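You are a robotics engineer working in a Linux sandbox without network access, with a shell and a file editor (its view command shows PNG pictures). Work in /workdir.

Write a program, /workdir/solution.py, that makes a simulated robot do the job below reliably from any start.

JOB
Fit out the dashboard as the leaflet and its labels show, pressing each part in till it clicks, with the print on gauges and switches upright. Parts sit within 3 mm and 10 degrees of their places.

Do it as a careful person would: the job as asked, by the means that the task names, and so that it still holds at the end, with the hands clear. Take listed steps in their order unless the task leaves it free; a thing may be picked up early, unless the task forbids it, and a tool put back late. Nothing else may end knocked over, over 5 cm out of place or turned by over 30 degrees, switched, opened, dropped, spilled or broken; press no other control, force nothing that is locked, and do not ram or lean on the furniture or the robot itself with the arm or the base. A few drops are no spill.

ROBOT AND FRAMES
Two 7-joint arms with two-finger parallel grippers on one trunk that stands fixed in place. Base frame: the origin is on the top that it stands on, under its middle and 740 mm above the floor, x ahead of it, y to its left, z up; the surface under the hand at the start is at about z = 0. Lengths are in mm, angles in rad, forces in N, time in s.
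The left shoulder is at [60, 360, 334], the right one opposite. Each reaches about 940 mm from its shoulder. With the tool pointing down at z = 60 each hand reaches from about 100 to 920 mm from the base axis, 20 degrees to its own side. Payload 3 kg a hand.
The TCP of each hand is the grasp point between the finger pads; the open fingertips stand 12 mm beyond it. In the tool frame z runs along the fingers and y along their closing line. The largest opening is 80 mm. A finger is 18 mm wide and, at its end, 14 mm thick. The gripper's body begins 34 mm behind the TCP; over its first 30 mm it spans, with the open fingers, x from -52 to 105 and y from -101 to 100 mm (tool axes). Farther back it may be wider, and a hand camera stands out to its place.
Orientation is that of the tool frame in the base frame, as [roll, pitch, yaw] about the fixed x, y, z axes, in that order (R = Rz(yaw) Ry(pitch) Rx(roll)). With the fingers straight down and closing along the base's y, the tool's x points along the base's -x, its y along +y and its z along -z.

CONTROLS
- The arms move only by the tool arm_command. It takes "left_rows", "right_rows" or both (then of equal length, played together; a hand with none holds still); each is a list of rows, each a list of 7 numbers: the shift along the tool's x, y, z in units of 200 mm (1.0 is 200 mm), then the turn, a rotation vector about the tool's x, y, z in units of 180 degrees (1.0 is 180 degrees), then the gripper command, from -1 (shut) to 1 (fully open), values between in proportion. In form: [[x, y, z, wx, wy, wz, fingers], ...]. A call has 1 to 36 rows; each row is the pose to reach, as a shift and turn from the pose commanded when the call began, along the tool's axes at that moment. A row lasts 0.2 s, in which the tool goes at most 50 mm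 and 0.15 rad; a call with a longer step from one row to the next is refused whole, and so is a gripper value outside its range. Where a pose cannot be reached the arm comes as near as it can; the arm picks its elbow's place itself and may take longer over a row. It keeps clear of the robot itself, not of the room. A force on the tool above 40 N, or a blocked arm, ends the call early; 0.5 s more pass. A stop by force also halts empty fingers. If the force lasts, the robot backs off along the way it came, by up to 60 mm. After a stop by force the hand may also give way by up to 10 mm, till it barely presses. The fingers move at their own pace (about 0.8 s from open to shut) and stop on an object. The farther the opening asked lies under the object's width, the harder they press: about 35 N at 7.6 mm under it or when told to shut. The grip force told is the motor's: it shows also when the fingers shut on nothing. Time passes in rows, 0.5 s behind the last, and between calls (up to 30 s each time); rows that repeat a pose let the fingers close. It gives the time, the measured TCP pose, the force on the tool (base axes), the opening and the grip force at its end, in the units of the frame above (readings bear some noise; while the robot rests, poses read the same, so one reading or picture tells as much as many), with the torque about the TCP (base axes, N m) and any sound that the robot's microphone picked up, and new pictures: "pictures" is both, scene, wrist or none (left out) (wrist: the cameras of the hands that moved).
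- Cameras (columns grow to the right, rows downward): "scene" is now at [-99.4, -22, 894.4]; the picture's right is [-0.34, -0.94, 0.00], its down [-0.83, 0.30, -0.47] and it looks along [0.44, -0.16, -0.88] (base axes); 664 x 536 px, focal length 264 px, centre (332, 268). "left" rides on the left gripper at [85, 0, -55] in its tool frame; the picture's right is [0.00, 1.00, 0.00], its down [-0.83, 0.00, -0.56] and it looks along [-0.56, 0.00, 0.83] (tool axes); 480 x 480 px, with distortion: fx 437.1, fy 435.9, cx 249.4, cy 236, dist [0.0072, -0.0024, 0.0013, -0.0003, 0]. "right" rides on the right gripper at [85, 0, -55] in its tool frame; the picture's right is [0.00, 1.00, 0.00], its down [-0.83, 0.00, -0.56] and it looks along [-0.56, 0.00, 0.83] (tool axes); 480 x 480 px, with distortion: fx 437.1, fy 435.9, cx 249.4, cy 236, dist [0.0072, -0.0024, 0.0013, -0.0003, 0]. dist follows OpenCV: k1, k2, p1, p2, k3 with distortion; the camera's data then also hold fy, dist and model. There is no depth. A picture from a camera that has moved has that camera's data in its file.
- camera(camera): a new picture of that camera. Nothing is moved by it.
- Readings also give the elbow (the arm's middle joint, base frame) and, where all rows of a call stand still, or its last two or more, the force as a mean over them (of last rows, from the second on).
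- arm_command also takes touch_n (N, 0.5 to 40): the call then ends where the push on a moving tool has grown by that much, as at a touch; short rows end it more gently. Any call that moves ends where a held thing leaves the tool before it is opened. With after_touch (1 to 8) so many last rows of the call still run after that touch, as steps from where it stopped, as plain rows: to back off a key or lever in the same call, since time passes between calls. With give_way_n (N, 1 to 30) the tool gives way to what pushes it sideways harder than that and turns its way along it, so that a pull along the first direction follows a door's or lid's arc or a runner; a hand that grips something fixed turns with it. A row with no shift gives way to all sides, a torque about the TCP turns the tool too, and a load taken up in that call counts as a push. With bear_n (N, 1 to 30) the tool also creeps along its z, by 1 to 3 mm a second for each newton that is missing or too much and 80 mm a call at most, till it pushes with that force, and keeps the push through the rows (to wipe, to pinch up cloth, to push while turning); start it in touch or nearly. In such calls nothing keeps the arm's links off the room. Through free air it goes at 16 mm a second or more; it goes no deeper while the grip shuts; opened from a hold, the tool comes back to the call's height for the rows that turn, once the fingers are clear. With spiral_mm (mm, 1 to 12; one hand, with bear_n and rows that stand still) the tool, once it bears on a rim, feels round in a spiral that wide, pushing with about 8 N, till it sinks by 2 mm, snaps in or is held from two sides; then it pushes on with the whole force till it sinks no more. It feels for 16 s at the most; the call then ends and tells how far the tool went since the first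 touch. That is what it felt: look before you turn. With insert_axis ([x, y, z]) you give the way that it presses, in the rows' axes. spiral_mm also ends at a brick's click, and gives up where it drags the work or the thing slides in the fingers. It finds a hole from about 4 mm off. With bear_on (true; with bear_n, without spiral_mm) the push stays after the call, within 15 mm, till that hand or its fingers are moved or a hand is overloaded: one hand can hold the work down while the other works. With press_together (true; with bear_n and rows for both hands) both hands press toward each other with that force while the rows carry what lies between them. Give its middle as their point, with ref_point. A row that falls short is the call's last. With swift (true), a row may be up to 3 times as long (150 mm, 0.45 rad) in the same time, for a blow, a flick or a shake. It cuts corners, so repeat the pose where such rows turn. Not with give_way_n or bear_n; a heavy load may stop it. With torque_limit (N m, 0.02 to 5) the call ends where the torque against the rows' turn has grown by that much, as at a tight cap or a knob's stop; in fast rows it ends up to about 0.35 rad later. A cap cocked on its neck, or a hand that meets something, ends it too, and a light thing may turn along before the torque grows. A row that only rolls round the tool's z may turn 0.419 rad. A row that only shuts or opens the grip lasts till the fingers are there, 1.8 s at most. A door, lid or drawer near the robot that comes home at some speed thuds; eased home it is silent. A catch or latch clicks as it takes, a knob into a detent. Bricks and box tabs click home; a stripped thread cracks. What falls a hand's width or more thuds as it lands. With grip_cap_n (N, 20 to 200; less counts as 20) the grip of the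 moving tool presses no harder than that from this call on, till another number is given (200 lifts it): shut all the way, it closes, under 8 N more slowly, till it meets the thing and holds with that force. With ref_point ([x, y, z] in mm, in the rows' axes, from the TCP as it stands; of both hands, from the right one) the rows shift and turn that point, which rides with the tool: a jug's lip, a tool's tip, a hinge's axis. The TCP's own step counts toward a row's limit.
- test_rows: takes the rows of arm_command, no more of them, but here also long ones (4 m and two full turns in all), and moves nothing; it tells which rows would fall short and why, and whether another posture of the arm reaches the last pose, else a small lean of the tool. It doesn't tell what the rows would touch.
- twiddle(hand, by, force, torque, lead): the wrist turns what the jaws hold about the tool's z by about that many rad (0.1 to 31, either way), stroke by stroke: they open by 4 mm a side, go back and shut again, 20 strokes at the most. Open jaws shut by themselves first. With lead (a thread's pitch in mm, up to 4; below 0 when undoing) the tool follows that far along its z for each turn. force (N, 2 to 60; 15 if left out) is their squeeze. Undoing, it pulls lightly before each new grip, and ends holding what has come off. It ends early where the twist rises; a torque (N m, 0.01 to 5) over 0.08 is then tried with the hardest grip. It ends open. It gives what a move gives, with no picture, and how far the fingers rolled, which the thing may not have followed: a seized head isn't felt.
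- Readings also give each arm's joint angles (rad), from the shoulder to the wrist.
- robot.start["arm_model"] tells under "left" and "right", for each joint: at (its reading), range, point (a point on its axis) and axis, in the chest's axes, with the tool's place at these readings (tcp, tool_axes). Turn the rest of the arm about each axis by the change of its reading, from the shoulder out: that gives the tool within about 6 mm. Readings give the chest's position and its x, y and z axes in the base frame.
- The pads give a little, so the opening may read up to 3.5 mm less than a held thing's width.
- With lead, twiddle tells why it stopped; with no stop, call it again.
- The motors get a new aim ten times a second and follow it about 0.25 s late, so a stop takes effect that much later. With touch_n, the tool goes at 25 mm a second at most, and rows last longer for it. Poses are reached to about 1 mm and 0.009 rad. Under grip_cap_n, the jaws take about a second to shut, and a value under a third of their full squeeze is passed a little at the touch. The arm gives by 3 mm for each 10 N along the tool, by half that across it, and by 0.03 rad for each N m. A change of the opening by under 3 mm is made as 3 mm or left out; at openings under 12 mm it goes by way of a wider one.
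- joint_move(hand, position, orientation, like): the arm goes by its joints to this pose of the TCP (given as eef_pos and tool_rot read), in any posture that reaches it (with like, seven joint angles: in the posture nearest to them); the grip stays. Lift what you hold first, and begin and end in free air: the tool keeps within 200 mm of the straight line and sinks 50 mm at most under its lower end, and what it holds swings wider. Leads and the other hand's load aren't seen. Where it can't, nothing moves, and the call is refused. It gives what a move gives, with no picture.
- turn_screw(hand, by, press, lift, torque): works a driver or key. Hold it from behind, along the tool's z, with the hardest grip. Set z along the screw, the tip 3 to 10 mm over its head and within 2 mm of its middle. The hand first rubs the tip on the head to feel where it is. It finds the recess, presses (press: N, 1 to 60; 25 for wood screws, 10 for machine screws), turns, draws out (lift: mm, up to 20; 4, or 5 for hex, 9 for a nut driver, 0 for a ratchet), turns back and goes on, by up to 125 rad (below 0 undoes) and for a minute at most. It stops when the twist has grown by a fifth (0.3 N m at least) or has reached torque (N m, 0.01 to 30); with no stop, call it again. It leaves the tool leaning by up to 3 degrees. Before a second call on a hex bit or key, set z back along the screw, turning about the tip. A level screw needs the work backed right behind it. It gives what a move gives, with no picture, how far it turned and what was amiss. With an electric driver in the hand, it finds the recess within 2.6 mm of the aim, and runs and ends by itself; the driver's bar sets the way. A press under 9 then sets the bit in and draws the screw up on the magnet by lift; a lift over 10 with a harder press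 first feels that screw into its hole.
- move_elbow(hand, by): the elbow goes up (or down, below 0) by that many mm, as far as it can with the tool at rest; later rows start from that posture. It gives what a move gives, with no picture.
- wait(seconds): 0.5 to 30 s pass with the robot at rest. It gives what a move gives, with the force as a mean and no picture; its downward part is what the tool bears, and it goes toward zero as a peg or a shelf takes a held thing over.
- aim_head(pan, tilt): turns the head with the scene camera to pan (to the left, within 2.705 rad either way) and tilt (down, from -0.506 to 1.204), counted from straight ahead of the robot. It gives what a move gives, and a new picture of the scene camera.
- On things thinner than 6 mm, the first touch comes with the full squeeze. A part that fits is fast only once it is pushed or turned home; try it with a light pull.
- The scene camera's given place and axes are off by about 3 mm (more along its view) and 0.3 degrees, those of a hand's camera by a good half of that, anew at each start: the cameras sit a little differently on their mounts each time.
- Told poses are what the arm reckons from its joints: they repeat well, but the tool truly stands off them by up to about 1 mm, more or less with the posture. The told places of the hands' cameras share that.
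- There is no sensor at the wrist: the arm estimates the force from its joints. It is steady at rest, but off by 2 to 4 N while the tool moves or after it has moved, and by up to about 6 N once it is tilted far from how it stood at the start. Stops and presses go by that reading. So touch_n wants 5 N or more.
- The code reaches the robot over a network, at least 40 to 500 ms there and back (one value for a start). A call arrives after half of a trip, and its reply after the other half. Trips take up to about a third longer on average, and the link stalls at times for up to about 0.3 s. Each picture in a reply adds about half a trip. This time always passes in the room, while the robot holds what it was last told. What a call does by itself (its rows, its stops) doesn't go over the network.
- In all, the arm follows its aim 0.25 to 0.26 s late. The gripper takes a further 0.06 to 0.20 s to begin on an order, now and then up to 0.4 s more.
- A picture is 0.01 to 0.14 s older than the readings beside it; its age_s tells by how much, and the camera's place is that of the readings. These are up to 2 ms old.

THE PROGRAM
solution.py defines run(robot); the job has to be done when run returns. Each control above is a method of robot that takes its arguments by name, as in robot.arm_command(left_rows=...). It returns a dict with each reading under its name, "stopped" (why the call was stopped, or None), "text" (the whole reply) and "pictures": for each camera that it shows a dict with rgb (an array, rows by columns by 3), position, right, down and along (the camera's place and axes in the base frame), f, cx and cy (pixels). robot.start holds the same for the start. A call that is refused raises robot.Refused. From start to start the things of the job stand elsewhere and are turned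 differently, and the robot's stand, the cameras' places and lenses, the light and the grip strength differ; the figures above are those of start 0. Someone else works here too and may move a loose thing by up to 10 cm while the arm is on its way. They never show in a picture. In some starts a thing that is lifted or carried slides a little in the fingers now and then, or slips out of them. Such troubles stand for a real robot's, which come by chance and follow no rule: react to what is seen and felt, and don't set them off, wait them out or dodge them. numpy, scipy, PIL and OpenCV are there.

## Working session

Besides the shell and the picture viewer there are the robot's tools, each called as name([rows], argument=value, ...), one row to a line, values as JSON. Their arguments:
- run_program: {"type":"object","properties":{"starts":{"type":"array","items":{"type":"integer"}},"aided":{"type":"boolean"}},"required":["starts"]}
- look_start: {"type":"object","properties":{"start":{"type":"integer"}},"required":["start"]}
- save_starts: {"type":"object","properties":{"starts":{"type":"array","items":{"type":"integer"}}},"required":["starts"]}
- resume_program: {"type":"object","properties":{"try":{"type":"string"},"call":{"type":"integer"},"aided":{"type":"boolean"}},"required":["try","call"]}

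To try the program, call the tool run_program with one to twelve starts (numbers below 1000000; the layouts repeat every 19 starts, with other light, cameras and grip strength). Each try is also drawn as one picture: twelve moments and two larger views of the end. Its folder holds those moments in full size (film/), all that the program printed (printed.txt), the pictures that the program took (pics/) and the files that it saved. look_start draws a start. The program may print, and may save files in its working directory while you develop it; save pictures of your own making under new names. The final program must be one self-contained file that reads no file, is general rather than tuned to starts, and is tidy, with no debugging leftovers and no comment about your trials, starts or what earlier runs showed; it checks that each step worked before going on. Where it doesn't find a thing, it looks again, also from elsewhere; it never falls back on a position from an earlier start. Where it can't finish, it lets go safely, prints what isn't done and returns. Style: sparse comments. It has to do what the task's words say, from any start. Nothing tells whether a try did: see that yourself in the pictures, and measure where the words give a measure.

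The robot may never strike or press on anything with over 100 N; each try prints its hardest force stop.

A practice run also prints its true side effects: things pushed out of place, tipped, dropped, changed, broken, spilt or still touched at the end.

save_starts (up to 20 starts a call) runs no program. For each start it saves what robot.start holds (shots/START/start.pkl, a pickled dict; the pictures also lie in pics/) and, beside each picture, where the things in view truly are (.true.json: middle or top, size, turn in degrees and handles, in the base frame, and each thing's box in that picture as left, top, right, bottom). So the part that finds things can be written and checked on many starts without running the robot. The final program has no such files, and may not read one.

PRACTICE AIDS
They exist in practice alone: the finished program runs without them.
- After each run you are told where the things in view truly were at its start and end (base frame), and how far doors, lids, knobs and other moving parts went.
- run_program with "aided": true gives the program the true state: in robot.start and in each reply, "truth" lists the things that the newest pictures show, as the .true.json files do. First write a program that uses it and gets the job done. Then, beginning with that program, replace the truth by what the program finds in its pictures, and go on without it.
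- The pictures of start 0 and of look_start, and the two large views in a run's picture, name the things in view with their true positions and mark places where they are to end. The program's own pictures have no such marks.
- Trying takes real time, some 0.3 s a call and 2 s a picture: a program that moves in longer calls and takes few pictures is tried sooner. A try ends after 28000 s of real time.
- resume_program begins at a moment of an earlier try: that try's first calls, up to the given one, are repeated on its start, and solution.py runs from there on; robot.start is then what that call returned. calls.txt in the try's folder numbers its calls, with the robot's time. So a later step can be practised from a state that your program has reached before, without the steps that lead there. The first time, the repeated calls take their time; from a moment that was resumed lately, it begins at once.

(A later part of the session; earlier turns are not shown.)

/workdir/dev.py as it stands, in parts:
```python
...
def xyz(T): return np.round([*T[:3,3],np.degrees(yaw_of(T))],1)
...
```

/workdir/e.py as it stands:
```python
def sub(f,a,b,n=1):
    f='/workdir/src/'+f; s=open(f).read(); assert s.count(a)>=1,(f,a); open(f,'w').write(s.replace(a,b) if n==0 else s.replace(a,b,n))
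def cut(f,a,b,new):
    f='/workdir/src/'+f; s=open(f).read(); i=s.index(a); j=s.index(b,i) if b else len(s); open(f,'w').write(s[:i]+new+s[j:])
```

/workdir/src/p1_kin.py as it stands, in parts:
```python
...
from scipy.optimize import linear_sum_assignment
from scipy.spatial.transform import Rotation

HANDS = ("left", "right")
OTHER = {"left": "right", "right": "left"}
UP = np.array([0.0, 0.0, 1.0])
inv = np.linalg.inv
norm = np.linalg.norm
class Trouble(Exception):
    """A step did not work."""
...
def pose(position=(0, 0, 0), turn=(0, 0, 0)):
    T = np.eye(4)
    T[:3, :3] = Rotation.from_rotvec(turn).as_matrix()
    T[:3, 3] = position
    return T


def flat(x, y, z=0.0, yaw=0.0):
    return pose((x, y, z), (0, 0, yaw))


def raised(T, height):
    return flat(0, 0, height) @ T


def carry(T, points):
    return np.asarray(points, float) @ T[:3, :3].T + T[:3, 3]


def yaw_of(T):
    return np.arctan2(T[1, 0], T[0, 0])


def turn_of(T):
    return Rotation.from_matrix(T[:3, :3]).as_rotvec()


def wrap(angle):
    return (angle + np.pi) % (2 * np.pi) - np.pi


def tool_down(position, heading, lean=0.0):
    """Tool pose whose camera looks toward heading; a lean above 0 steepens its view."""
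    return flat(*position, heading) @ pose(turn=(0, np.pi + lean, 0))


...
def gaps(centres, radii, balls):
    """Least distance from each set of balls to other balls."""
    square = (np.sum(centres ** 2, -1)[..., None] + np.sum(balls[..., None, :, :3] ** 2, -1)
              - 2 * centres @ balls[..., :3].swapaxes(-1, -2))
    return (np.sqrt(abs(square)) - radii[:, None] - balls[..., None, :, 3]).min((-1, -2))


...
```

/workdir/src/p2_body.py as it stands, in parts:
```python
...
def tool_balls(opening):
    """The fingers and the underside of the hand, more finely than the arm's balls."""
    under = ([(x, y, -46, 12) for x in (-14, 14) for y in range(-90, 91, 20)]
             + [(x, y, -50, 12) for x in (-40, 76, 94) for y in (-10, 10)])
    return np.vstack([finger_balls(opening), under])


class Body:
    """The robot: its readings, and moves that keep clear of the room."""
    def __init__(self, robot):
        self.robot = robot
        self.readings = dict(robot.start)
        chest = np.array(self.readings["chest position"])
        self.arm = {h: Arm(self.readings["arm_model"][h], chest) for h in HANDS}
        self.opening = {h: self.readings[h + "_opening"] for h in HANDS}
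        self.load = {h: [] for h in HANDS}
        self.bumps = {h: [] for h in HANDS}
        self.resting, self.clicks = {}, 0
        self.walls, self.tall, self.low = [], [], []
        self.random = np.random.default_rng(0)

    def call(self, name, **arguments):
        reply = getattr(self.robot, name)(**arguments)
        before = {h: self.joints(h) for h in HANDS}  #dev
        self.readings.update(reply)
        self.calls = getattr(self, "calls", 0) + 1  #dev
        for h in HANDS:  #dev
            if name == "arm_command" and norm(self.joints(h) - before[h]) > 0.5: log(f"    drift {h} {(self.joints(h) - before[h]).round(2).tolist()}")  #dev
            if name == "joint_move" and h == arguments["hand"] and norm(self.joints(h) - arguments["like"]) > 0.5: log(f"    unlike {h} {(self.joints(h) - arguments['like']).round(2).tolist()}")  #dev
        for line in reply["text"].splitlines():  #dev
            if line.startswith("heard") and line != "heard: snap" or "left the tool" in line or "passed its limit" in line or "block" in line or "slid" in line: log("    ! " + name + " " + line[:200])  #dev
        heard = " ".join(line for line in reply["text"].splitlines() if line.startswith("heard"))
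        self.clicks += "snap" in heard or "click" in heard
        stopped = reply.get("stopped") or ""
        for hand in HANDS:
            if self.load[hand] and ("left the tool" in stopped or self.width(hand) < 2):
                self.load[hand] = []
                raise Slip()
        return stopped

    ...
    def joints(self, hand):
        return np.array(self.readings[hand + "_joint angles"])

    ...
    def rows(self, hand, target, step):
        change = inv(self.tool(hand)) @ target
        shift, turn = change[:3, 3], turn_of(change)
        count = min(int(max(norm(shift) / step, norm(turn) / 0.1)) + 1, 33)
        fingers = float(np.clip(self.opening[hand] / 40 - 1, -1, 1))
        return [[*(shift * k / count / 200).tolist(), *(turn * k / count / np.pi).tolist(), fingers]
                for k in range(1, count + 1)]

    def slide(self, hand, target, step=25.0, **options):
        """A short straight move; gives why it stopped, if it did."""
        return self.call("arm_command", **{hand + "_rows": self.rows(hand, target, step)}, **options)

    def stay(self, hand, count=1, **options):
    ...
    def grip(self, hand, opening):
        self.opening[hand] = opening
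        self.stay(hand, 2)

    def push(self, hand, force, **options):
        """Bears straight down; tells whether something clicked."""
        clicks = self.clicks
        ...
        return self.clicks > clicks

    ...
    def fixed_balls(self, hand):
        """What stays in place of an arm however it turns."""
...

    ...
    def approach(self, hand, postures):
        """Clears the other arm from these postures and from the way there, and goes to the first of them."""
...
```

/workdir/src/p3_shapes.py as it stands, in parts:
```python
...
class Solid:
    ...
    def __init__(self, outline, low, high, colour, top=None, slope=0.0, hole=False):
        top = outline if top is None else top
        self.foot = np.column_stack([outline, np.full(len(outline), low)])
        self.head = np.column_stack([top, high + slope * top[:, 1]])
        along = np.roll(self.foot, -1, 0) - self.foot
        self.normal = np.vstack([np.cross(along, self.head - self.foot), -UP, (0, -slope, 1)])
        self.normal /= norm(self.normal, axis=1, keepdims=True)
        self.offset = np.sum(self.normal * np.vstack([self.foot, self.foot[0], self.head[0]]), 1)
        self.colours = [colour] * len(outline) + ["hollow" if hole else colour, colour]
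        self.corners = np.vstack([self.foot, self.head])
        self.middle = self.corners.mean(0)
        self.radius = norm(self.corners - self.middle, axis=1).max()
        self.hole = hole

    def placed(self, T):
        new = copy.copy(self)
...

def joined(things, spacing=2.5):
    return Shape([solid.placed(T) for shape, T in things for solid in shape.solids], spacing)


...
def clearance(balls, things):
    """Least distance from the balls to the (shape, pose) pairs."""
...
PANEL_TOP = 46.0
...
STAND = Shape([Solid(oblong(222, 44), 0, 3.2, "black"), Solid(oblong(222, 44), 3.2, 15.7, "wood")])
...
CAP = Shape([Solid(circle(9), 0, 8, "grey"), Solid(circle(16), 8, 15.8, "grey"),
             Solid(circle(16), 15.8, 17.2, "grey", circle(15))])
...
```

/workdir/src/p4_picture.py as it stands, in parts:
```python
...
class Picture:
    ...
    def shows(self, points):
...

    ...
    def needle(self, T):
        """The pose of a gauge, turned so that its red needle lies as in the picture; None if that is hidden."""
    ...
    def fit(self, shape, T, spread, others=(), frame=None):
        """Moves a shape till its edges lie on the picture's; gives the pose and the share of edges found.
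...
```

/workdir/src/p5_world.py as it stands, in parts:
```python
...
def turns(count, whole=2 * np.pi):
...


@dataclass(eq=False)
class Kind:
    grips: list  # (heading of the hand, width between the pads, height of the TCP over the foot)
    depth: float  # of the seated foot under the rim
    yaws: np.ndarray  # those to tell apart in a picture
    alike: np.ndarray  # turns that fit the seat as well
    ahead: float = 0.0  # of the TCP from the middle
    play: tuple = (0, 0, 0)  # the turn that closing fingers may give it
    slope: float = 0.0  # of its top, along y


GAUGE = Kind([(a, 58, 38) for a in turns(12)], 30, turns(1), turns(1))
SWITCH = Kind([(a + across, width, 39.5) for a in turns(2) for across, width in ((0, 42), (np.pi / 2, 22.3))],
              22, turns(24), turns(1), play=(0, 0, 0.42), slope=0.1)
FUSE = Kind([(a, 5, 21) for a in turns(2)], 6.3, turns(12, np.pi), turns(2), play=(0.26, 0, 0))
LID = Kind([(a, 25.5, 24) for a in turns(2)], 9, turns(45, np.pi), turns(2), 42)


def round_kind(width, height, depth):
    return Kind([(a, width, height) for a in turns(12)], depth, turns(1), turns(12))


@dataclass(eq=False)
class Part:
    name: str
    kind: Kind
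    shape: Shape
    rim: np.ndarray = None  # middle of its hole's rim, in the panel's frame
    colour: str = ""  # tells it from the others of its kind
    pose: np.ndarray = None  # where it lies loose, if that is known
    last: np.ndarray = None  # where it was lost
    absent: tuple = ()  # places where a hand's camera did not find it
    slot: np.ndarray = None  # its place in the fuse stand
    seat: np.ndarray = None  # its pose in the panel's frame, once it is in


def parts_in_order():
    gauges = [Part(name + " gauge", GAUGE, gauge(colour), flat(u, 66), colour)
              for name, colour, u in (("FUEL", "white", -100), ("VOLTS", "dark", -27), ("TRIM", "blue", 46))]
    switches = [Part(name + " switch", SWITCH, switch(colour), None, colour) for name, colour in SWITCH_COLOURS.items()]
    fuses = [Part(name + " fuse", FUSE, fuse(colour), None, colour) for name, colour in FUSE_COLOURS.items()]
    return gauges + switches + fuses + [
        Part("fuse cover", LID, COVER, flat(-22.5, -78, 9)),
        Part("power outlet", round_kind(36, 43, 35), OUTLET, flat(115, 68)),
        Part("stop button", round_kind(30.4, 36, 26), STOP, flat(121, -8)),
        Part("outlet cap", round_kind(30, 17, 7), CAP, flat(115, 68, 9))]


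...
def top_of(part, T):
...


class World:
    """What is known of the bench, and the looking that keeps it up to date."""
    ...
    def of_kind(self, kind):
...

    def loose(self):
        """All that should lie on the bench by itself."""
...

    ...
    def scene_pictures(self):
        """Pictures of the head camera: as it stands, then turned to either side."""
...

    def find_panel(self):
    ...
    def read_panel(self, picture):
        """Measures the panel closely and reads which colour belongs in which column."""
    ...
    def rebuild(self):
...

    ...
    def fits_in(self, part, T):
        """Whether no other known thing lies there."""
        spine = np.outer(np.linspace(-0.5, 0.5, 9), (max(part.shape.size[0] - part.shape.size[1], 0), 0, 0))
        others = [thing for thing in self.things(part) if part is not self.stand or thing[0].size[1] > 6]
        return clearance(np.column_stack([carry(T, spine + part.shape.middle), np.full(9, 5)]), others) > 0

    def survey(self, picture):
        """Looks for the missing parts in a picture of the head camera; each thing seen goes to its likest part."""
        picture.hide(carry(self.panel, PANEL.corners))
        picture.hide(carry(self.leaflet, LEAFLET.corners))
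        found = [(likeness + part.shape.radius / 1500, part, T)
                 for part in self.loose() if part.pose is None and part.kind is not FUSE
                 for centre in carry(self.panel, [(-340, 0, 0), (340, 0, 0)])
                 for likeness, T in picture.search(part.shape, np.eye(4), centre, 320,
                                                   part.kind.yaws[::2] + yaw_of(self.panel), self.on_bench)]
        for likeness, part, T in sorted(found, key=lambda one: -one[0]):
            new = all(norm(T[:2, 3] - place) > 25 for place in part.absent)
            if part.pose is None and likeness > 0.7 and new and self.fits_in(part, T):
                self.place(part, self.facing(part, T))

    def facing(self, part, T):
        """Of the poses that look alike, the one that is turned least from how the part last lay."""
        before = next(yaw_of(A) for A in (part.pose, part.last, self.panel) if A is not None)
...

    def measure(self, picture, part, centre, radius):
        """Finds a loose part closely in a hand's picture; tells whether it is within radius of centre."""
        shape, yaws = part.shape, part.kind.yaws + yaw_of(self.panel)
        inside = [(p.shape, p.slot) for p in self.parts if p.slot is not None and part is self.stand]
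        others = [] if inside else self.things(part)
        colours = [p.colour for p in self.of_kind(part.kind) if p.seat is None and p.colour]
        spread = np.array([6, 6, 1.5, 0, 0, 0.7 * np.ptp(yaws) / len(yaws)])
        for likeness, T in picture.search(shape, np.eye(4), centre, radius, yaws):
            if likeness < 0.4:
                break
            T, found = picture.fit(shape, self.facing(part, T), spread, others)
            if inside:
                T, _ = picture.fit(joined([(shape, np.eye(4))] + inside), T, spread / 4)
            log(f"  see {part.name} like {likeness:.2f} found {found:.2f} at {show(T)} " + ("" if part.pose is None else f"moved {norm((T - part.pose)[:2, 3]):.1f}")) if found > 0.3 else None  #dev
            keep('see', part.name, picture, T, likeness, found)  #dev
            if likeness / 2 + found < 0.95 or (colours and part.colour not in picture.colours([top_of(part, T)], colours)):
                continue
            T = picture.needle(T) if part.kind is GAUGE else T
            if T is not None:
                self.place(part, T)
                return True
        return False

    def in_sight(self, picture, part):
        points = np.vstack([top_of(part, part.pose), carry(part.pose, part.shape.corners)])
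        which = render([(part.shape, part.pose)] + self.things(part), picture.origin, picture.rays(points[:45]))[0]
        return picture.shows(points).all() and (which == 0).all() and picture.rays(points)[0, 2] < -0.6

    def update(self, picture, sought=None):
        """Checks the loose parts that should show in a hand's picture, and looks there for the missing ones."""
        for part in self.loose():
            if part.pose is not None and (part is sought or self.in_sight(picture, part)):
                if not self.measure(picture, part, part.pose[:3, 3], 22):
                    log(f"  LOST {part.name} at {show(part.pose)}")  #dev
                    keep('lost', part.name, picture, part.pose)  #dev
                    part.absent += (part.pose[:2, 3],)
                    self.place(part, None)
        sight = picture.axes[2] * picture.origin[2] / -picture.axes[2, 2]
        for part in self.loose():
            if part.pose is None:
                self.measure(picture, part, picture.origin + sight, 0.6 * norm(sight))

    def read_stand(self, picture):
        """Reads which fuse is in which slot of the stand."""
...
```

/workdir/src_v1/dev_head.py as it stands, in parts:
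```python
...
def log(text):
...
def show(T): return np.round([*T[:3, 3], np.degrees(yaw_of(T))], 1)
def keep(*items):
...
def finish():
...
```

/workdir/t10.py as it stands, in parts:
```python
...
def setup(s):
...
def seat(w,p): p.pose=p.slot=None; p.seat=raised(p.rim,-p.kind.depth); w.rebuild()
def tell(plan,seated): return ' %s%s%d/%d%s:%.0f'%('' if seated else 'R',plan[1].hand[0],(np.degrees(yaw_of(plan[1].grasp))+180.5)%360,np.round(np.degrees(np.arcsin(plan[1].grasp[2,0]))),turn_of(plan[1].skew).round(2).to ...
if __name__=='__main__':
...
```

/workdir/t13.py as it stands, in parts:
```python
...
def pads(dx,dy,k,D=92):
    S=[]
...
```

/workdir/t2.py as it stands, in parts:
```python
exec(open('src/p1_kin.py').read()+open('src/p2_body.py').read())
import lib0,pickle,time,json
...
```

```bash
cd /workdir && cp -r src src_v2 && grep -h "SLIP" runs/*/log.txt | cut -c1-120; python - <<'E'
from e import *
# body
sub('p2_body.py','self.resting, self.clicks = {}, 0','self.resting, self.clicks, self.pops = {}, 0, 0')
sub('p2_body.py','''        self.clicks += "snap" in heard or "click" in heard
''','''        self.clicks += "snap" in heard or "click" in heard
        self.pops += "pop" in heard
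''')
sub('p2_body.py','''        return self.call("arm_command", **{hand + "_rows": self.rows(hand, target, step)}, **options)
''','''        for _ in range(2):
            stopped = self.call("arm_command", **{hand + "_rows": self.rows(hand, target, step)}, **options)
            if stopped or options or norm((self.tool(hand) - target)[:3, 3]) < 3:
                break
        return stopped
''')
# shapes
sub('p3_shapes.py','''        self.radius = norm(self.corners - self.middle, axis=1).max()
        edges = [''','''        self.radius = norm(self.corners - self.middle, axis=1).max()
        out = norm(self.corners[:, :2], axis=1)
        self.waist = self.corners[out > out.max() - 0.1].mean(0)
        edges = [''')
sub('p3_shapes.py','''

def joined(things''','''
    def grounded(self, T):
        return raised(T, -carry(T, self.corners)[:, 2].min())

    def lying(self, down):
        """Its pose on a level surface, with about this direction of its own pointing down."""
        planes = ConvexHull(self.corners).equations
        planes = planes[planes[:, :3] @ down > 0.9 * norm(down)]
        normal = planes[(planes @ (*self.middle, 1)).argmax(), :3]
        return self.grounded(pose(turn=Rotation.align_vectors([-UP], [normal])[0].as_rotvec()))


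def joined(things''')
sub('p1_kin.py','from scipy.spatial.transform','from scipy.spatial import ConvexHull\nfrom scipy.spatial.transform')
sub('p1_kin.py','''def wrap(angle):''','''def upright(T):
    return T[2, 2] > 0.8


def wrap(angle):''')
# world
cut('p5_world.py','@dataclass(eq=False)\nclass Kind','@dataclass(eq=False)\nclass Part','''@dataclass(eq=False)
class Kind:
    grips: list  # (heading of the hand, width between the pads, height of the TCP over the foot)
    depth: float  # of the seated foot under the rim
    yaws: np.ndarray  # those to tell apart in a picture
    alike: np.ndarray  # turns that fit the seat as well
    downs: tuple = ((1, 0, 0), (0, 0, 1))  # its directions that may point down once it has toppled
    shifts: tuple = (0, 6)  # of the TCP off the middle, toward the hand
    ahead: float = 0.0  # of the TCP from the middle
    play: float = 0.0  # the twist that closing fingers may give it
    slope: float = 0.0  # of its top, along y


GAUGE = Kind([(a, 58, 38) for a in turns(12)], 30, turns(1), turns(1))
SWITCH = Kind([(a + across, width, 39.5) for a in turns(2) for across, width in ((0, 42), (np.pi / 2, 22.3))],
              22, turns(24), turns(1), ((1, 0, 0), (-1, 0, 0), (0, 1, 0), (0, -1, 0), (0, 0, 1)), (0, 6, 14),
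              play=0.42, slope=0.1)
FUSE = Kind([(a, 5, 21) for a in turns(2)], 6.3, turns(12, np.pi), turns(2), ((0, 1, 0), (1, 0, 0)), play=0.22)
LID = Kind([(a, 25.5, 24) for a in turns(2)], 9, turns(45, np.pi), turns(2), (), ahead=42)


def round_kind(width, height, depth, **more):
    return Kind([(a, width, height) for a in turns(12)], depth, turns(1), turns(12), **more)


''')
sub('p5_world.py','round_kind(30, 17, 7), CAP','round_kind(30, 21.5, 7, downs=((1, 0, 0), (1, 0, -1), (0, 0, 1))), CAP')
sub('p5_world.py','''    last: np.ndarray = None  # where it was lost
''','''    last: np.ndarray = None  # where it was lost
    sure: bool = False  # whether a hand's camera has told it from the others
''')
sub('p5_world.py','''                self.place(part, self.facing(part, T))

''','''                self.place(part, self.facing(part, T))
                part.sure = False

''')
cut('p5_world.py','    def measure(self','    def in_sight','''    def guesses(self, picture, part, centre, radius, toppled):
        """Poses near centre that a part may have, each with its likeness in the picture."""
        shape, yaws = part.shape, part.kind.yaws + yaw_of(self.panel)
        for likeness, T in picture.search(shape, np.eye(4), centre, radius, yaws):
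            yield likeness, self.facing(part, T)
        for down in part.kind.downs if toppled else ():
            yield from picture.search(shape, shape.lying(down), centre, radius, turns(24))

    def measure(self, picture, part, centre, radius, toppled=False):
        """Finds a loose part closely in a hand's picture; tells whether it is within radius of centre."""
        shape, known = part.shape, part.last if part.pose is None else part.pose
        inside = [(p.shape, p.slot) for p in self.parts if p.slot is not None and part is self.stand]
        others = [] if inside else self.things(part)
        colours = [p.colour for p in self.of_kind(part.kind) if p.seat is None and p.colour]
        guesses = [guess for guess in self.guesses(picture, part, centre, radius, toppled) if guess[0] > 0.3]
        best, merit = None, 0.95
        for likeness, guess in sorted(guesses + [(0.45, known)] * part.sure, key=lambda one: -one[0]):
            if likeness / 2 + 1 < merit:
                break
            tilt = 0.1 * (guess[2, 2] < 0.999)
            sway = 0.2 if tilt else 0.7 * np.ptp(part.kind.yaws) / len(part.kind.yaws)
            spread = np.array([6, 6, 1.5, tilt, tilt, sway])
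            T, found = picture.fit(shape, guess, spread, others)
            if inside:
                T, _ = picture.fit(joined([(shape, np.eye(4))] + inside), T, spread / 4)
            log(f"    guess {part.name} like {likeness:.2f} found {found:.2f} at {show(T)} down {-T[2, :3].round(2)}") if toppled and found > 0.4 else None  #dev
            if upright(T) and guess is not known and colours:
                found *= part.colour in picture.colours([top_of(part, T)], colours)
            T = picture.needle(T) if part.kind is GAUGE and upright(T) else T
            if likeness / 2 + found > merit and T is not None and (upright(T) or self.fits_in(part, T)):
                best, merit = T, likeness / 2 + found
        if best is not None:
            log(f"  see {part.name} merit {merit:.2f} at {show(best)} " + ("" if upright(best) else f"down {-best[2, :3].round(2)} ") + ("" if part.pose is None else f"moved {norm((best - part.pose)[:2, 3]):.1f}"))  #dev
            keep('see', part.name, picture, best, merit) if part.pose is None or toppled else None  #dev
            self.place(part, best)
            part.sure = True
        return best is not None

''')
sub('p5_world.py','''                if not self.measure(picture, part, part.pose[:3, 3], 22):''','''                middle = carry(part.pose, part.shape.middle)
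                if not self.measure(picture, part, middle, 22, not upright(part.pose)):''')
sub('p5_world.py','picture.origin + sight, 0.6 * norm(sight))','picture.origin + sight, 0.6 * norm(sight), part is sought)')
sub('p5_world.py','''        return clearance(np.column_stack([carry(T, spine + part.shape.middle), np.full(9, 5)]), others) > 0''','''        core = np.full(9, min(5, part.shape.size[1] / 5))
        return clearance(np.column_stack([carry(T, spine + part.shape.middle), core]), others) > 0''')
E
cat > src/p6_job.py <<'E'


# ---------------------------------------------------------------- planning

HOVER = 78.0  # height of a carried part's foot over the bench
LEANS = np.radians([0, 12, -12, 24, -24, 36, -33, 48, 56, 64])
CAMERA = pose((85, 0, -55), (0, -0.59, 0))


def stances(kind):
    """How a hand may stand to a part, the plainest first: cost, lean, shift and twist."""
    twists = {share * kind.play for share in (0, 0.5, -0.5, 1, -1)}
    return sorted((4 * abs(lean) + shift / 2 + 8 * abs(twist) ** 0.3, lean, shift, twist)
                  for lean in LEANS for shift in kind.shifts for twist in twists)


def grasps(part, T, lean, shift):
    """Tool poses in the frame of a part that lies at T, each with the width between the pads."""
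    shape, shift = part.shape, shift * np.sign(lean)
    if upright(T):
        return [(flat(0, 0, 0, heading) @ tool_down((shift - part.kind.ahead, 0, height), 0, lean), width)
                for heading, width, height in part.kind.grips]
    x, y, z = carry(T, shape.waist)
    z = max(z, carry(T, shape.corners)[:, 2].min() + 12 * np.cos(lean) + 9 * abs(np.sin(lean)))
    return [(inv(T) @ flat(x, y, z, np.arctan2(T[1, k], T[0, k]) + side) @ tool_down((shift, 0, 0), 0, lean), shape.size[k])
            for k in (0, 1) if abs(T[2, k]) < 0.25 for side in (-np.pi / 2, np.pi / 2)]


@dataclass
class Way:
    """How a hand gets at a part: its grasp in the part's frame, and the postures above and at it."""
    cost: float
    hand: str
    grasp: np.ndarray
    width: float
    opening: float
    postures: np.ndarray
    twist: float = 0.0


@dataclass
class Plan:
    cost: float
    take: Way
    put: Way
    goal: np.ndarray  # the rim of the seat, or a pose on the bench
    seats: bool = False


def twisted(T, twist):
    return flat(*T[:3, 3], twist) @ flat(*-T[:3, 3]) @ T


def over(rim):
    return raised(rim, HOVER + 14 - rim[2, 3])


class Planner:
    """Chooses hands, grasps and postures."""

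    def __init__(self, body, world):
        self.body, self.world = body, world
        self.reached, self.barred = {}, []

    def reach(self, hand, *poses):
        for barred, T in self.barred:
            off = inv(T) @ poses[-1]
            if hand == barred and norm(off[:3, 3]) < 5 and norm(turn_of(off)) < 0.1:
                return None
        key = hand, np.round(np.array(poses) * (30, 30, 30, 1)).astype(int).tobytes()
        if key not in self.reached:
            self.reached[key] = self.body.reach(hand, poses)
        return self.reached[key]

    def effort(self, hand, found):
        return found[0] + 0.25 * norm(found[1][0] - self.body.joints(hand))

    def hand_room(self, T, opening, things):
        """Room round the hand on its way down to a pose."""
        balls = tool_balls(opening)
        balls = np.vstack([np.column_stack([carry(raised(T, up), balls[:, :3]), balls[:, 3]]) for up in (0, 12, 24, 40)])
        feet = np.vstack([self.body.fixed_balls(hand)[:2] for hand in HANDS])
        return min(clearance(balls, things), (balls[:, 2] - balls[:, 3]).min() + 3,
                   gaps(balls[:, :3], balls[:, 3], feet) - 30)

    def on_bench(self, part, T, hand, grasp, width, twist=0.0):
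        """The way to take a part up or put it down at a pose, if there is one."""
        tool = twisted(T @ grasp, twist)
        found = self.reach(hand, raised(tool, HOVER), tool)
        if not found:
            return None
        things = [(shape, raised(at, -3 * (shape is STAND and part.kind is FUSE))) for shape, at in self.world.things(part)]
        room, opening = max((self.hand_room(tool, width + extra, things + [(part.shape, T)]), width + extra)
                            for extra in (21, 16, 11, 7)[twist == 0:])
        return Way(found[0] + 6 / room, hand, grasp, width, opening, found[1], twist) if room > 1 else None

    def depth_held(self, part, rim, grasp, width):
        """How deep a part can go in before the opening fingers would touch its neighbours."""
        for depth in np.append(np.arange(part.kind.depth, 2, -1.5), 0):
            if self.hand_room(raised(rim, -depth) @ grasp, width + 6, self.world.things(part)) > 1:
                return depth
        return 0

    def at_seat(self, part, rim, hand, grasp, width):
        depth = self.depth_held(part, rim, grasp, width)
        if depth < min(8, part.kind.depth / 2):
            return None
        found = self.reach(hand, over(rim) @ grasp, raised(rim, -depth) @ grasp)
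        return found and Way(found[0] + 1 - depth / part.kind.depth, hand, grasp, width, width + 6, found[1])

    def takes(self, part, T, stance):
        """The ways to take a part up in this stance, the cheapest first."""
        (cost, lean, shift, twist), found = stance, []
        for hand, (grasp, width) in itertools.product(HANDS, grasps(part, T, lean, shift)):
            way = self.on_bench(part, T, hand, grasp, width, twist)
            if way:
                way.cost = cost + self.effort(hand, (way.cost, way.postures))
                found.append(way)
        return sorted(found, key=lambda way: way.cost)

    def direct(self, part, T, limit):
        """The best plan from T straight to the seat, in stances that cost less than limit."""
        best = None
        for stance in stances(part.kind):
            if stance[0] > limit or best and best.cost < stance[0] + 3:
                break
            for take, turn in itertools.product(self.takes(part, T, stance), part.kind.alike):
                if best and take.cost + 0.5 > best.cost:
                    break
                rim = self.world.panel @ part.rim @ flat(0, 0, 0, turn)
                put = self.at_seat(part, rim, take.hand, take.grasp, take.width)
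                if put:
                    cost = take.cost + put.cost + 0.25 * norm(put.postures[0] - take.postures[0])
                    cost += 3 * (len(part.kind.alike) == 2 and turn > 0)
                    if not best or cost < best.cost:
                        best = Plan(cost, take, put, rim, True)
        return best

    def spots(self, part):
        """Free places on the bench, the handiest first."""
        world = self.world
        places = [world.panel @ flat(u, v, -PANEL_TOP) for u in range(-500, 501, 40) for v in range(-260, 181, 40)]
        places = [T for T in places
                  if clearance(np.array([[*T[:2, 3], 20, 0]]), world.things(part)) > part.shape.radius + 12]
        return sorted(places, key=lambda T: norm((T - part.pose)[:2, 3]) + 1.5 * norm((T - world.panel)[:2, 3]))[:30]

    def turn_up(self, part, T, spots, limit):
        """A plan that takes a toppled part with the hand leaning one way and puts it down leaning the other."""
        rests = [np.eye(4)] + [part.shape.lying(down) for down in part.kind.downs]
        better = np.array([rest[2, :3] for rest in rests if rest[2, 2] > T[2, 2] + 0.3])
        found = []
        for stance in stances(part.kind):
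            if stance[3] or abs(stance[1]) < 0.3 or stance[0] > limit:
                continue
            for take, lean in itertools.product(self.takes(part, T, stance), LEANS):
                there = tool_down((0, 0, 0), 0, lean) @ inv(take.grasp)
                there = part.shape.grounded(flat(*-carry(there, part.shape.middle)) @ there)
                tilt = np.arccos(min((better @ there[2, :3]).max(), 1))
                if tilt < 0.3 and self.hand_room(flat(1000, 0) @ there @ take.grasp, take.width, []) > 3:
                    found.append((take.cost + 15 * tilt + 4 * abs(lean) - 6 * there[2, 2], take, there))
        for cost, take, there in sorted(found, key=lambda one: one[0])[:8]:
            for spot, yaw in itertools.product(spots, turns(8)):
                goal = spot @ flat(0, 0, 0, yaw) @ there
                put = self.on_bench(part, goal, take.hand, take.grasp, take.width)
                if put and put.cost < 5:
                    return Plan(cost + put.cost, take, put, goal)
        return None

    def relay(self, part, spots, onward):
        """A plan to a free spot on the bench from which onward has a plan."""
        rest = np.eye(4) if upright(part.pose) else part.shape.grounded(flat(*-part.pose[:3, 3]) @ part.pose)
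        yaws, plans = (0, 0.6, -0.6) if upright(part.pose) else turns(8), {}
        for stance in stances(part.kind):
            for take, k, yaw in itertools.product(self.takes(part, part.pose, stance)[:4], range(len(spots)), yaws):
                goal = spots[k] @ flat(0, 0, 0, yaw) @ rest
                put = self.on_bench(part, goal, take.hand, take.grasp, take.width)
                if put and (k, yaw) not in plans:
                    plans[k, yaw] = onward(goal)
                if put and plans[k, yaw]:
                    return Plan(take.cost + put.cost + plans[k, yaw].cost + 2, take, put, goal)
        return None

    def plan(self, part):
        """The next move for a loose part."""
        T, standing = part.pose, upright(part.pose)
        if not standing and part.kind is not FUSE:
            spots = self.spots(part)
            return (self.turn_up(part, T, spots, np.inf)
                    or self.relay(part, spots, lambda goal: self.turn_up(part, goal, spots, 8)))
        plan = self.direct(part, T, np.inf if part.kind is FUSE else 7)
        if plan and plan.cost < 12 or standing and part.kind is FUSE:
            return plan
        plans = plan, self.relay(part, self.spots(part), lambda goal: self.direct(part, goal, 0 if standing else 4))
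        return min(filter(None, plans), key=lambda one: one.cost, default=None) or self.direct(part, T, np.inf)
E
cat > src/p7_job.py <<'E'


# ---------------------------------------------------------------- the job

class Job:
    def __init__(self, robot):
        self.body = Body(robot)
        self.world = World(self.body)
        self.planner = Planner(self.body, self.world)
        self.viewed = []
        self.hand = self.hold = None

    # ---- looking

    def views(self, target):
        """Pictures of a point from a hand steeply above it, from new places first."""
        body, found = self.body, []
        for hand, heading, lean in itertools.product(HANDS, turns(12), (0.5, 0.2)):
            T = tool_down((0, 0, 0), heading, lean)
            T[:3, 3] = target - carry(T @ CAMERA, (0, -35, 340))
            way = self.planner.reach(hand, T)
            if way and body.room(hand, way[1], body.fixed_balls(OTHER[hand]), True)[0] > 0:
                again = sum(norm(T[:3, 3] - place) < 60 for place in self.viewed)
                found.append((self.planner.effort(hand, way) - 2 * lean + 3 * again, hand, way[1], T[:3, 3]))
        for _, hand, postures, place in sorted(found, key=lambda one: one[0])[:4]:
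            self.viewed.append(place)
            try:
                body.approach(hand, postures)
            except Trouble as trouble:
                log(f"  view: {trouble}")  #dev
                continue
            yield self.world.picture(hand)

    def look(self, target, sought=None):
        """Looks at the bench round a point, and brings what is known of it up to date."""
        picture = next(self.views(np.array([*target[:2], 20.0])), None)
        if picture:
            self.world.update(picture, sought)
        return picture

    def prepare(self):
        world = self.world
        world.survey(world.find_panel())
        log("missing " + ", ".join(p.name for p in world.loose() if p.pose is None))  #dev
        if not any(world.read_panel(picture) for picture in self.views(carry(world.panel, (-15, -30, 0)))):
            raise Trouble("the panel's labels cannot be read")
        log(f"panel {show(world.panel)}")  #dev
        self.planner.reached.clear()
        first = [part.pose[:3, 3] for part in world.of_kind(GAUGE) + world.of_kind(SWITCH) if part.pose is not None]
        if first:
            self.look(np.median(first, 0))

    def search(self, part):
        """Looks all over the bench, one picture at each step."""
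        world = self.world
        for picture in world.scene_pictures():
            yield world.survey(picture)
        for u, v in itertools.product((-330, 330, -540, 540, 0), (-220, 20)):
            yield self.look(carry(world.panel, (u, v, 0)), part)

    def locate(self, part, search):
        world = self.world
        if part.kind is FUSE and part.last is None:
            self.locate(world.stand, search)
            if part.slot is None:
                picture = self.look(world.stand.pose[:3, 3], world.stand)
                if picture is None or world.stand.pose is None or not world.read_stand(picture):
                    raise Trouble("the fuses cannot be told apart")
        for _ in range(1 + part.sure):
            if part.pose is None and part.last is not None:
                self.look(part.last[:3, 3], part)
        if part.pose is None and not any(part.pose is not None for _ in search):
            raise Trouble(f"the {part.name} is not to be seen")

    # ---- handling

    def aim(self, part, way):
        """Looks at a part from above; gives the way as it is then, or None if that is no longer near."""
        body, world, hand = self.body, self.world, way.hand
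        if body.opening[hand] > way.opening + 10:
            body.grip(hand, way.opening)
        body.approach(hand, way.postures)
        expected, picture = part.pose, world.picture(hand)
        if picture.shows(carry(expected, part.shape.points)).mean() < 0.6 and part.kind is not LID:
            body.grip(hand, 80)
            picture = world.picture(hand)
        world.update(picture, world.stand if part.slot is not None else part)
        if part.pose is None:
            self.planner.barred.append((hand, twisted(expected @ way.grasp, way.twist)))
            return None
        change = inv(expected @ way.grasp) @ part.pose @ way.grasp
        if norm(change[:3, 3]) > 15 or norm(turn_of(change)) > 0.15:
            return None
        return self.planner.on_bench(part, part.pose, hand, way.grasp, way.width, way.twist)

    def take(self, part, way):
        body, hand = self.body, way.hand
        target = twisted(part.pose @ way.grasp, way.twist)
        body.opening[hand] = way.opening
        self.planner.barred.append((hand, target))
        body.calls += 1  #dev
        if "fall short" in body.robot.test_rows(**{hand + "_rows": body.rows(hand, target, 10)})["text"]:
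            raise Trouble(f"the {hand} arm does not reach the {part.name}")
        above = raised(target, max(64 - target[2, 3], 24))
        body.slide(hand, above, 10) or body.slide(hand, raised(target, -1.5 * (not upright(part.pose))), 4.5, touch_n=8)
        off = inv(body.tool(hand)) @ target
        if norm(off[:3, 3]) < 5:
            body.grip(hand, 0)
        width = body.width(hand)
        log(f"  grip {width} of {way.width:.1f} off {off[:3, 3].round(1)} {(body.readings['stopped'] or '')[:60]}")  #dev
        if body.opening[hand] or abs(width - way.width) > max(3.2, way.width * (0.12 if upright(part.pose) else 0.3)):
            body.grip(hand, way.opening + 4)
            body.slide(hand, raised(target, HOVER))
            raise Trouble(f"the fingers missed the {part.name}")
        self.planner.barred.pop()
        self.hand, self.hold = hand, inv(body.tool(hand)) @ target @ inv(way.grasp)
        self.hold[1, 3] = inv(way.grasp)[1, 3]
        self.world.place(part, None)
        part.slot = None
        body.load[hand] = [(*carry(self.hold, (x, 0, part.shape.middle[2])), min(part.shape.radius, 18))
                           for x in np.linspace(-0.4, 0.4, 7) * part.shape.size[0]]
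        body.slide(hand, raised(body.tool(hand), 14), 5)
        body.slide(hand, raised(target, HOVER))

    def held(self):
        return self.body.tool(self.hand) @ self.hold

    def bring_to(self, T, step, **options):
        """Slides the held part to a pose."""
        return self.body.slide(self.hand, T @ inv(self.hold), step, **options)

    def let_go(self, opening):
        self.body.load[self.hand], self.hold = [], None
        self.body.grip(self.hand, opening)

    def rise(self):
        T = self.body.tool(self.hand)
        self.body.slide(self.hand, raised(T, max(HOVER + 50 - T[2, 3], 10)))

    def set_down(self, part, way, T):
        self.body.approach(self.hand, way.postures)
        self.see_held(part, self.world.picture(self.hand))
        self.bring_to(raised(T, 8), 12, touch_n=8) or self.bring_to(raised(T, -3), 1.2, touch_n=5)
        part.last = self.held()
        self.let_go(max(way.opening, self.body.width(self.hand) + 7))
        self.rise()

    def see_held(self, part, picture):
        """Measures how the part sits in the hand; it may have slid."""
        tool = self.body.tool(self.hand)
        (T, found), (slid, better) = (picture.fit(part.shape, self.held(), np.array(spread), self.world.things(), tool)
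                                      for spread in ((0.6, 0.5, 0.6, 0.005, 0.01, 0.005), (3, 1, 3, 0.01, 0.08, 0.01)))
        a, b = (inv(tool) @ X @ inv(self.hold) for X in (T, slid))  #dev
        log(f"  hand {found:.2f} {a[:3, 3].round(1)} {np.degrees(turn_of(a)).round(1)} slid {better:.2f} {b[:3, 3].round(1)} {np.degrees(turn_of(b)).round(1)} width {self.body.width(self.hand)}" + " SLID" * bool(better > found + 0.15))  #dev
        keep("hand", part.name, picture, tool, self.hold, T, self.world.panel, self.body.width(self.hand), slid)  #dev
        if better > found + 0.15:
            T, found = slid, better
        if part.kind is GAUGE and upright(T) and picture.needle(T) is not None:
            log(f"  needle {np.degrees(yaw_of(inv(T) @ picture.needle(T))):.1f}")  #dev
            T = picture.needle(T)
        if found > 0.3:
            self.hold = inv(tool) @ T

    def enter(self, part, way, rim):
        """Puts the held part into its hole as far as the fingers allow; gives the rim as seen, or None if it is not in."""
        body, world, hand, kind = self.body, self.world, self.hand, part.kind
        body.approach(hand, way.postures)
        picture, clicks = world.picture(hand), body.clicks
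        self.see_held(part, picture)
        room = max(self.planner.depth_held(part, rim, inv(self.hold), body.width(hand)), min(8, kind.depth / 2))
        panel, found = picture.fit(world.board, world.panel, np.array([1.5, 1.5, 1.5, 0.004, 0.004, 0.005]),
                                   [(part.shape, self.held())], rim)
        if found > 0.3:
            rim = panel @ inv(world.panel) @ rim

        def depth():
            return rim[2, 3] - self.held()[2, 3]

        stopped = self.bring_to(raised(rim, 9), 12, touch_n=8) or self.bring_to(raised(rim, 3), 1.5, touch_n=6)
        aim = (inv(rim) @ self.held())[:3, 3].round(1)  #dev
        stopped or self.bring_to(raised(rim, -room), 1.2, touch_n=6)
        log(f"  hole {found:.2f} {(rim - world.panel @ part.rim)[:3, 3].round(1)} aim {aim} in {depth():.1f} of {room} clicks {body.clicks - clicks}")  #dev
        if -6 < depth() < 2.5 and body.clicks == clicks:
            body.push(hand, 10, spiral_mm=4)
            log(f"  spiral {depth():.1f} off {(inv(rim) @ self.held())[:2, 3].round(1)} clicks {body.clicks - clicks}")  #dev
        astray = norm((rim - self.held())[:2, 3]) > 4 and depth() < 0.7 * kind.depth
        if body.clicks == clicks and (depth() < 2.5 or astray):
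            return None
        for force in (15, 26):
            if body.clicks == clicks and room > kind.depth - 2:
                body.push(hand, force)
                log(f"  push {force} {depth():.1f} off {(inv(rim) @ self.held())[:2, 3].round(1)} clicks {body.clicks - clicks}")  #dev
        if body.clicks == clicks and depth() > room + 2 and room <= kind.depth - 2:
            self.bring_to(raised(self.held(), depth() - room), 3)
        return rim

    def insert(self, part, way, rim):
        body, world, hand = self.body, self.world, self.hand
        clicks = body.clicks
        for _ in range(3):
            seen = self.enter(part, way, rim)
            if seen is not None:
                break
            body.slide(hand, raised(body.tool(hand), 20), 5)
            body.slide(hand, over(rim) @ way.grasp, 10)
        else:
            raise Trouble(f"the {part.name} does not go in")
        part.last, width = self.held(), body.width(hand)
        self.let_go(width + (7 if self.planner.hand_room(body.tool(hand), width + 7, world.things()) > 0 else 4))
        if body.clicks == clicks:
            self.press(part, seen, part.kind.depth - (seen - part.last)[2, 3])
        self.rise()
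        if body.clicks == clicks:
            part.last = part.last @ pose(turn=(0.05, 0, 0))
            raise Trouble(f"the {part.name} did not click")
        part.seat = raised(part.rim, -part.kind.depth)
        world.rebuild()

    def point_at(self, place):
        """Brings shut fingers straight above a place on the panel."""
        found = []
        for hand, heading in itertools.product(HANDS, turns(12)):
            T = tool_down(place + 12 * UP, heading + yaw_of(self.world.panel))
            way = self.planner.reach(hand, raised(T, 60), T)
            if way:
                found.append((self.planner.effort(hand, way), hand, way[1]))
        if not found:
            raise Trouble("the panel is out of reach")
        _, self.hand, postures = min(found, key=lambda one: one[0])
        self.body.approach(self.hand, postures)

    def press(self, part, rim, proud, forces=((20, {}), (30, {}), (30, {"spiral_mm": 2}))):
        """Presses a part home with the foremost point of the shut fingertips on the middle of its top."""
        body, kind = self.body, part.kind
        top, T = carry(rim, (0, 0, part.shape.size[2] - kind.depth)), body.tool(self.hand)
        if T[2, 2] > -0.87 or norm(T[:2, 3] - top[:2]) > 60:
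            self.rise()
            self.point_at(top)
        hand, T = self.hand, body.tool(self.hand)
        facing = T[:3, :3].T @ rim[:3, :3] @ (0, kind.slope, -1)
        tip = T[:3, :3] @ (np.clip(10 * facing, -1, 1) * (7, 10, 12))
        body.slide(hand, raised(T, max(top[2] + proud + 10 - tip[2] - T[2, 3], 0)), 10)
        body.grip(hand, 0)
        if body.width(hand) > 3:
            log(f"  shut on it {body.width(hand)}")  #dev
            body.grip(hand, body.width(hand) + 7)
            return False
        T[:3, 3] = top - tip
        body.slide(hand, raised(T, proud + 6), 10)
        body.slide(hand, raised(T, 3), 3, touch_n=8)
        for force, options in forces:
            clicked = body.push(hand, force, **options)
            log(f"  press {part.name} {force} {options}: top {(body.tool(hand) - T)[:3, 3].round(1)} clicks {clicked}")  #dev
            if clicked:
                return True
        return False

    def mend(self, part):
        """Presses home again what was heard to pop out while a part went in."""
        seated = [other for other in self.world.parts if other.seat is not None]
        for other in sorted(seated, key=lambda other: norm((other.rim - part.rim)[:3, 3]))[:4]:
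            if self.body.pops:
                self.body.pops -= self.press(other, self.world.panel @ other.rim, 3, ((20, {}), (30, {})))
                self.rise()
        if self.body.pops:
            raise Trouble(f"a part near the {part.name} has come loose")

    def bring(self, part):
        """Plans a way for a loose part and follows it, to its seat or to a better pose on the bench."""
        plan = self.planner.plan(part)
        if plan is None:
            part.absent += (part.pose[:2, 3],)
            self.world.place(part, None)
            raise Trouble(f"the {part.name} is out of reach")
        log(f"{part.name}: t {self.body.readings['time_s']:.0f} call {self.body.calls} " + tell(plan, part))  #dev
        take = self.aim(part, plan.take)
        if take is None:
            return
        try:
            self.take(part, take)
            (self.insert if plan.seats else self.set_down)(part, plan.put, plan.goal)
        except Trouble:
            if self.hold is not None:
                self.set_down(part, take, part.last)
            raise

    def fit_part(self, part):
        search = self.search(part)
        for _ in range(14):
            try:
                self.locate(part, search)
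                self.bring(part)
            except Slip:
                log(f"SLIP {part.name} at {show(self.held())} call {self.body.calls}")  #dev
                if norm((self.held() - part.last)[:2, 3]) > 30:
                    part.last = self.held()
                self.let_go(self.body.width(self.hand) + 30)
                self.rise()
            except Trouble as trouble:
                log(f"TROUBLE {trouble} (call {self.body.calls})")  #dev
                if self.hold is not None:
                    raise
                if "to be seen" in str(trouble): break  #dev
            if part.seat is not None:
                return self.mend(part)
        return log(f"GIVE UP {part.name}")  #dev
        raise Trouble(f"the {part.name} could not be fitted")

    def give_up(self):
        """Puts down what is still held, right where it is."""
        if self.hold is not None:
            self.body.load[self.hand] = []
            self.bring_to(raised(self.held(), -self.held()[2, 3] - 5), 8, touch_n=6)
            self.let_go(self.body.width(self.hand) + 7)
            self.rise()


def run(robot):
    job = Job(robot)
    try:
        job.prepare()
        for part in job.world.parts:
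            job.fit_part(part)
    except Trouble as trouble:
        print("Stopped:", trouble)
        job.give_up()
    finally:  #dev
        finish()  #dev
    print("Not done:", ", ".join(part.name for part in job.world.parts if part.seat is None) or "nothing")
E
git mv 2>/dev/null; mv src/p6_job.py src/p6_plan.py
cat >> src/dev_head.py <<'E'
def tell(plan, part):
    def lean(T): return np.degrees(np.arctan2(T[2, 0], -T[2, 2]))
    t = plan.take
    return (f"{'' if plan.seats else 'RELAY '}{t.hand} cost {plan.cost:.1f} width {t.width:.0f}/{t.opening:.0f} lean {lean(part.pose @ t.grasp):.0f}"
            + (f" twist {t.twist:.2f}" if t.twist else "") + (f" shift {norm(t.grasp[:2, 3]):.0f}" if norm(t.grasp[:2, 3]) > 1 and part.kind is not LID else "")
            + ("" if upright(part.pose) else f" put {lean(plan.goal @ t.grasp):.0f} down {-plan.goal[2, :3].round(2)} at {show(plan.goal)}"))
E
python - <<'E'
s=open('/workdir/t10.py').read()
i=s.index('def tell'); s=s[:i]+'''def short(plan,p):
    t=plan.take; T=p.pose@t.grasp
    return ' %s%s%d%s%s:%.0f'%('' if plan.seats else 'R',t.hand[0],np.round(np.degrees(np.arcsin(T[2,0]))),'t%.1f'%t.twist if t.twist else '','s%.0f'%norm(t.grasp[:2,3]) if norm(t.grasp[:2,3])>1 and p.kind is not LID else '',plan.cost)
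if __name__=='__main__':
  for s in map(int,sys.argv[1:]):
    j,w=setup(s); line=''
    if s%19==12: w.place(w.stand,flat(116.6,156.1,0,np.radians(-120.2)))
    for p in w.parts:
        t=time.time()
        if p.pose is None: line+=' [?]'; continue
        for x,y,a in ((102.5,-247.2,-68.3),(125,-255,-58.8),(111,-223,-56)):
            if p.kind is SWITCH and norm(p.pose[:2,3]-(x,y))<12: p.pose=flat(x,y,0,np.radians(a))
        plan=j.planner.plan(p)
        line+=short(plan,p) if plan else ' [X %s %s]'%(p.name,xyz(p.pose))
        if time.time()-t>4: line+='(%.0fs)'%(time.time()-t)
        seat(w,p)
    print(s,line,flush=True)
'''
open('/workdir/t10.py','w').write(s)
E
python build.py && (python t10.py 9 12 13 15 0 1 2 3 4 5 > o1.txt 2>&1 & python t10.py 6 7 8 10 11 14 16 17 18 > o2.txt 2>&1; wait; cat o1.txt o2.txt)
```

```text
SLIP VOLTS gauge at [365.2 -51.   78.  -33.2] call 36 from [   0.    0.   38. -120.]
SLIP fuse cover at [ 711.7 -557.    78.2  -61.8] call 345 from [42. -0. 24. -0.]
SLIP FUEL gauge at [183.7  59.8  78.9 -28. ] call 19 from [  0.   0.  38. -60.]
9  r-24:6 l0:3 r0:3 l0:2 l0:2 l0:2 l0:2 r0:2 Rl-33t-0.4s14:30(10s) r36:5 r24:4 r12:3 r0:3 r0:2 r0:2 r0:2 r0:1 r0:2 r0:2
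12  l0:4 l0:3 l12:4 l0:1 l0:2 l0:2 l0:2 l0:2 l0:3 r36t0.2s6:16 r24:6 r0:2 r0:3 r0:4 r-24:5 r0:2 r0:1 r12:4(6s) l0:2
13  r0:4 l0:3 r0:3 l0:1 l0:2 l0:2 Rl-33t0.4:18 r0:2 r24:4 r24:5 r12:4 r12:3 r0:2 r0:2 r0:2 r0:2 r0:1 r0:3 r0:2
15  r0:4 l0:3 r0:3 l0:1 r56:7 l0:2 l0:2 r0:4 r56:8 r24:5 r24:5 r12:4 r0:3 r0:2 r0:2 r0:2 r0:1 r0:3 r0:2
0  r0:4 l0:3 r0:4 l0:2 l0:1 l0:2 l0:2 r0:3 r36:7 r36:5 r24:4 r12:4 r0:3 r0:2 r0:2 r0:2 r0:1 r-12:4 r0:2
1  l0:3 l0:3 r0:3 l0:1 l0:2 l0:2 l0:2 r0:3 r48:6 r36:5 r12:4 r12:3 r0:3 r0:2 r0:2 [?] r0:1 r0:4 r0:2
2  r-12:6 l0:3 r0:4 l0:1 l-24:6 l0:2 l-24:4 r0:2 l-24:5 r36:6 r24:5 r12:4 r0:3 r0:3 r0:4 r0:3 r0:2 r0:3 r0:2
3  l0:3 l0:3 r0:3 l0:1 l-12:5 l0:2 l0:3 l-12:3 r-12:4 r24:5 r12:4 r-12:4 r0:3 r0:2 r0:2 r0:2 r0:1 r0:3 r0:2
4  r0:3 l0:3 r0:3 l0:2 r0t0.4:11 l0:2 l0:2 r0:2 r0:3 r24:5 r12:5 r-12:4 r0:3 r0:2 r0:2 r0:3 r0:1 r0:2 r0:3
5  r0:4 l0:3 r0:3 l0:1 l0:1 l0:2 l0:2 r0:3 r12:4 r24:5 r12:4 r12:4 r0:3 r0:2 r0:2 r0:2 r0:1 r0:3 r0:2
6  r-12:6 l0:3 r0:4 l0:1 l0:3 l0:1 l48:7 l-12:3 l24:5 r24:5 r24:4 r12:4 r0:3 r0:2 r0:2 r0:4 r0:2 r0:3 r0:2
7  l0:5 l0:3 r0:3 l0:1 r0:2 l0:2 l0:2 r0:2 l-24:5 r24:5 r12:4 r12:3 r0:2 r0:2 r0:2 r0:3 r0:2 r0:4 r0:2
8  l0:3 r0:3 r0:3 l0:1 l0:1 l0:2 l-12:4 r0:2 r0:3 r24:5 r12:4 r-12:4 r0:3 r0:2 r0:2 r0:2 r0:2 r0:3 r0:2
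10  r-24:7 l0:3 r0:3 l0:2 l0:2 l0:1 l0:3 l0:3 l12:6 r36:5 r24:5 r12:4 r0:3 r0:2 r0:2 r0:3 r0:1 r0:3 r0:2
11  r0:3 l0:3 r0:3 l0:2 l0:3 l0:1 l0:2 r0:2 l24:6 r24:5 r12:4 r12:3 r0:3 r0:2 r0:2 r0:2 r0:1 r0:3 r0:2
14  r0:4 l0:3 r0:3 l0:1 l0:1 l0:2 l-24:4 l0:3 r36:6 r24:6 r24:5 r12:4 r0:3 r0:3 r0:2 r0:2 r0:1 r0:3 r0:2
16  r24:6 l0:3 r0:3 l0:2 l0:2 l0:2 l-24:5 l-12:3 r36:6 r36:5 r24:5 r12:4 r0:3 r0:2 r0:2 r0:3 r0:2 r0:3 r0:2
17  l-24:7 l0:3 r0:3 l0:2 l0:1 l0:1 l0:2 r0:2 r36:6 r36:5 r24:4 r-12:4 r0:3 r0:2 r0:2 r0:2 r0:1 r0:4 r0:2
18  r0:4 l0:3 r0:4 l0:1 l-12:3 l0:2 l0:2 r0:2 r12:4 r24:5 r12:4 r-12:4 r0:3 r0:2 r0:2 r0:2 r0:2 r0:3 r0:2
```

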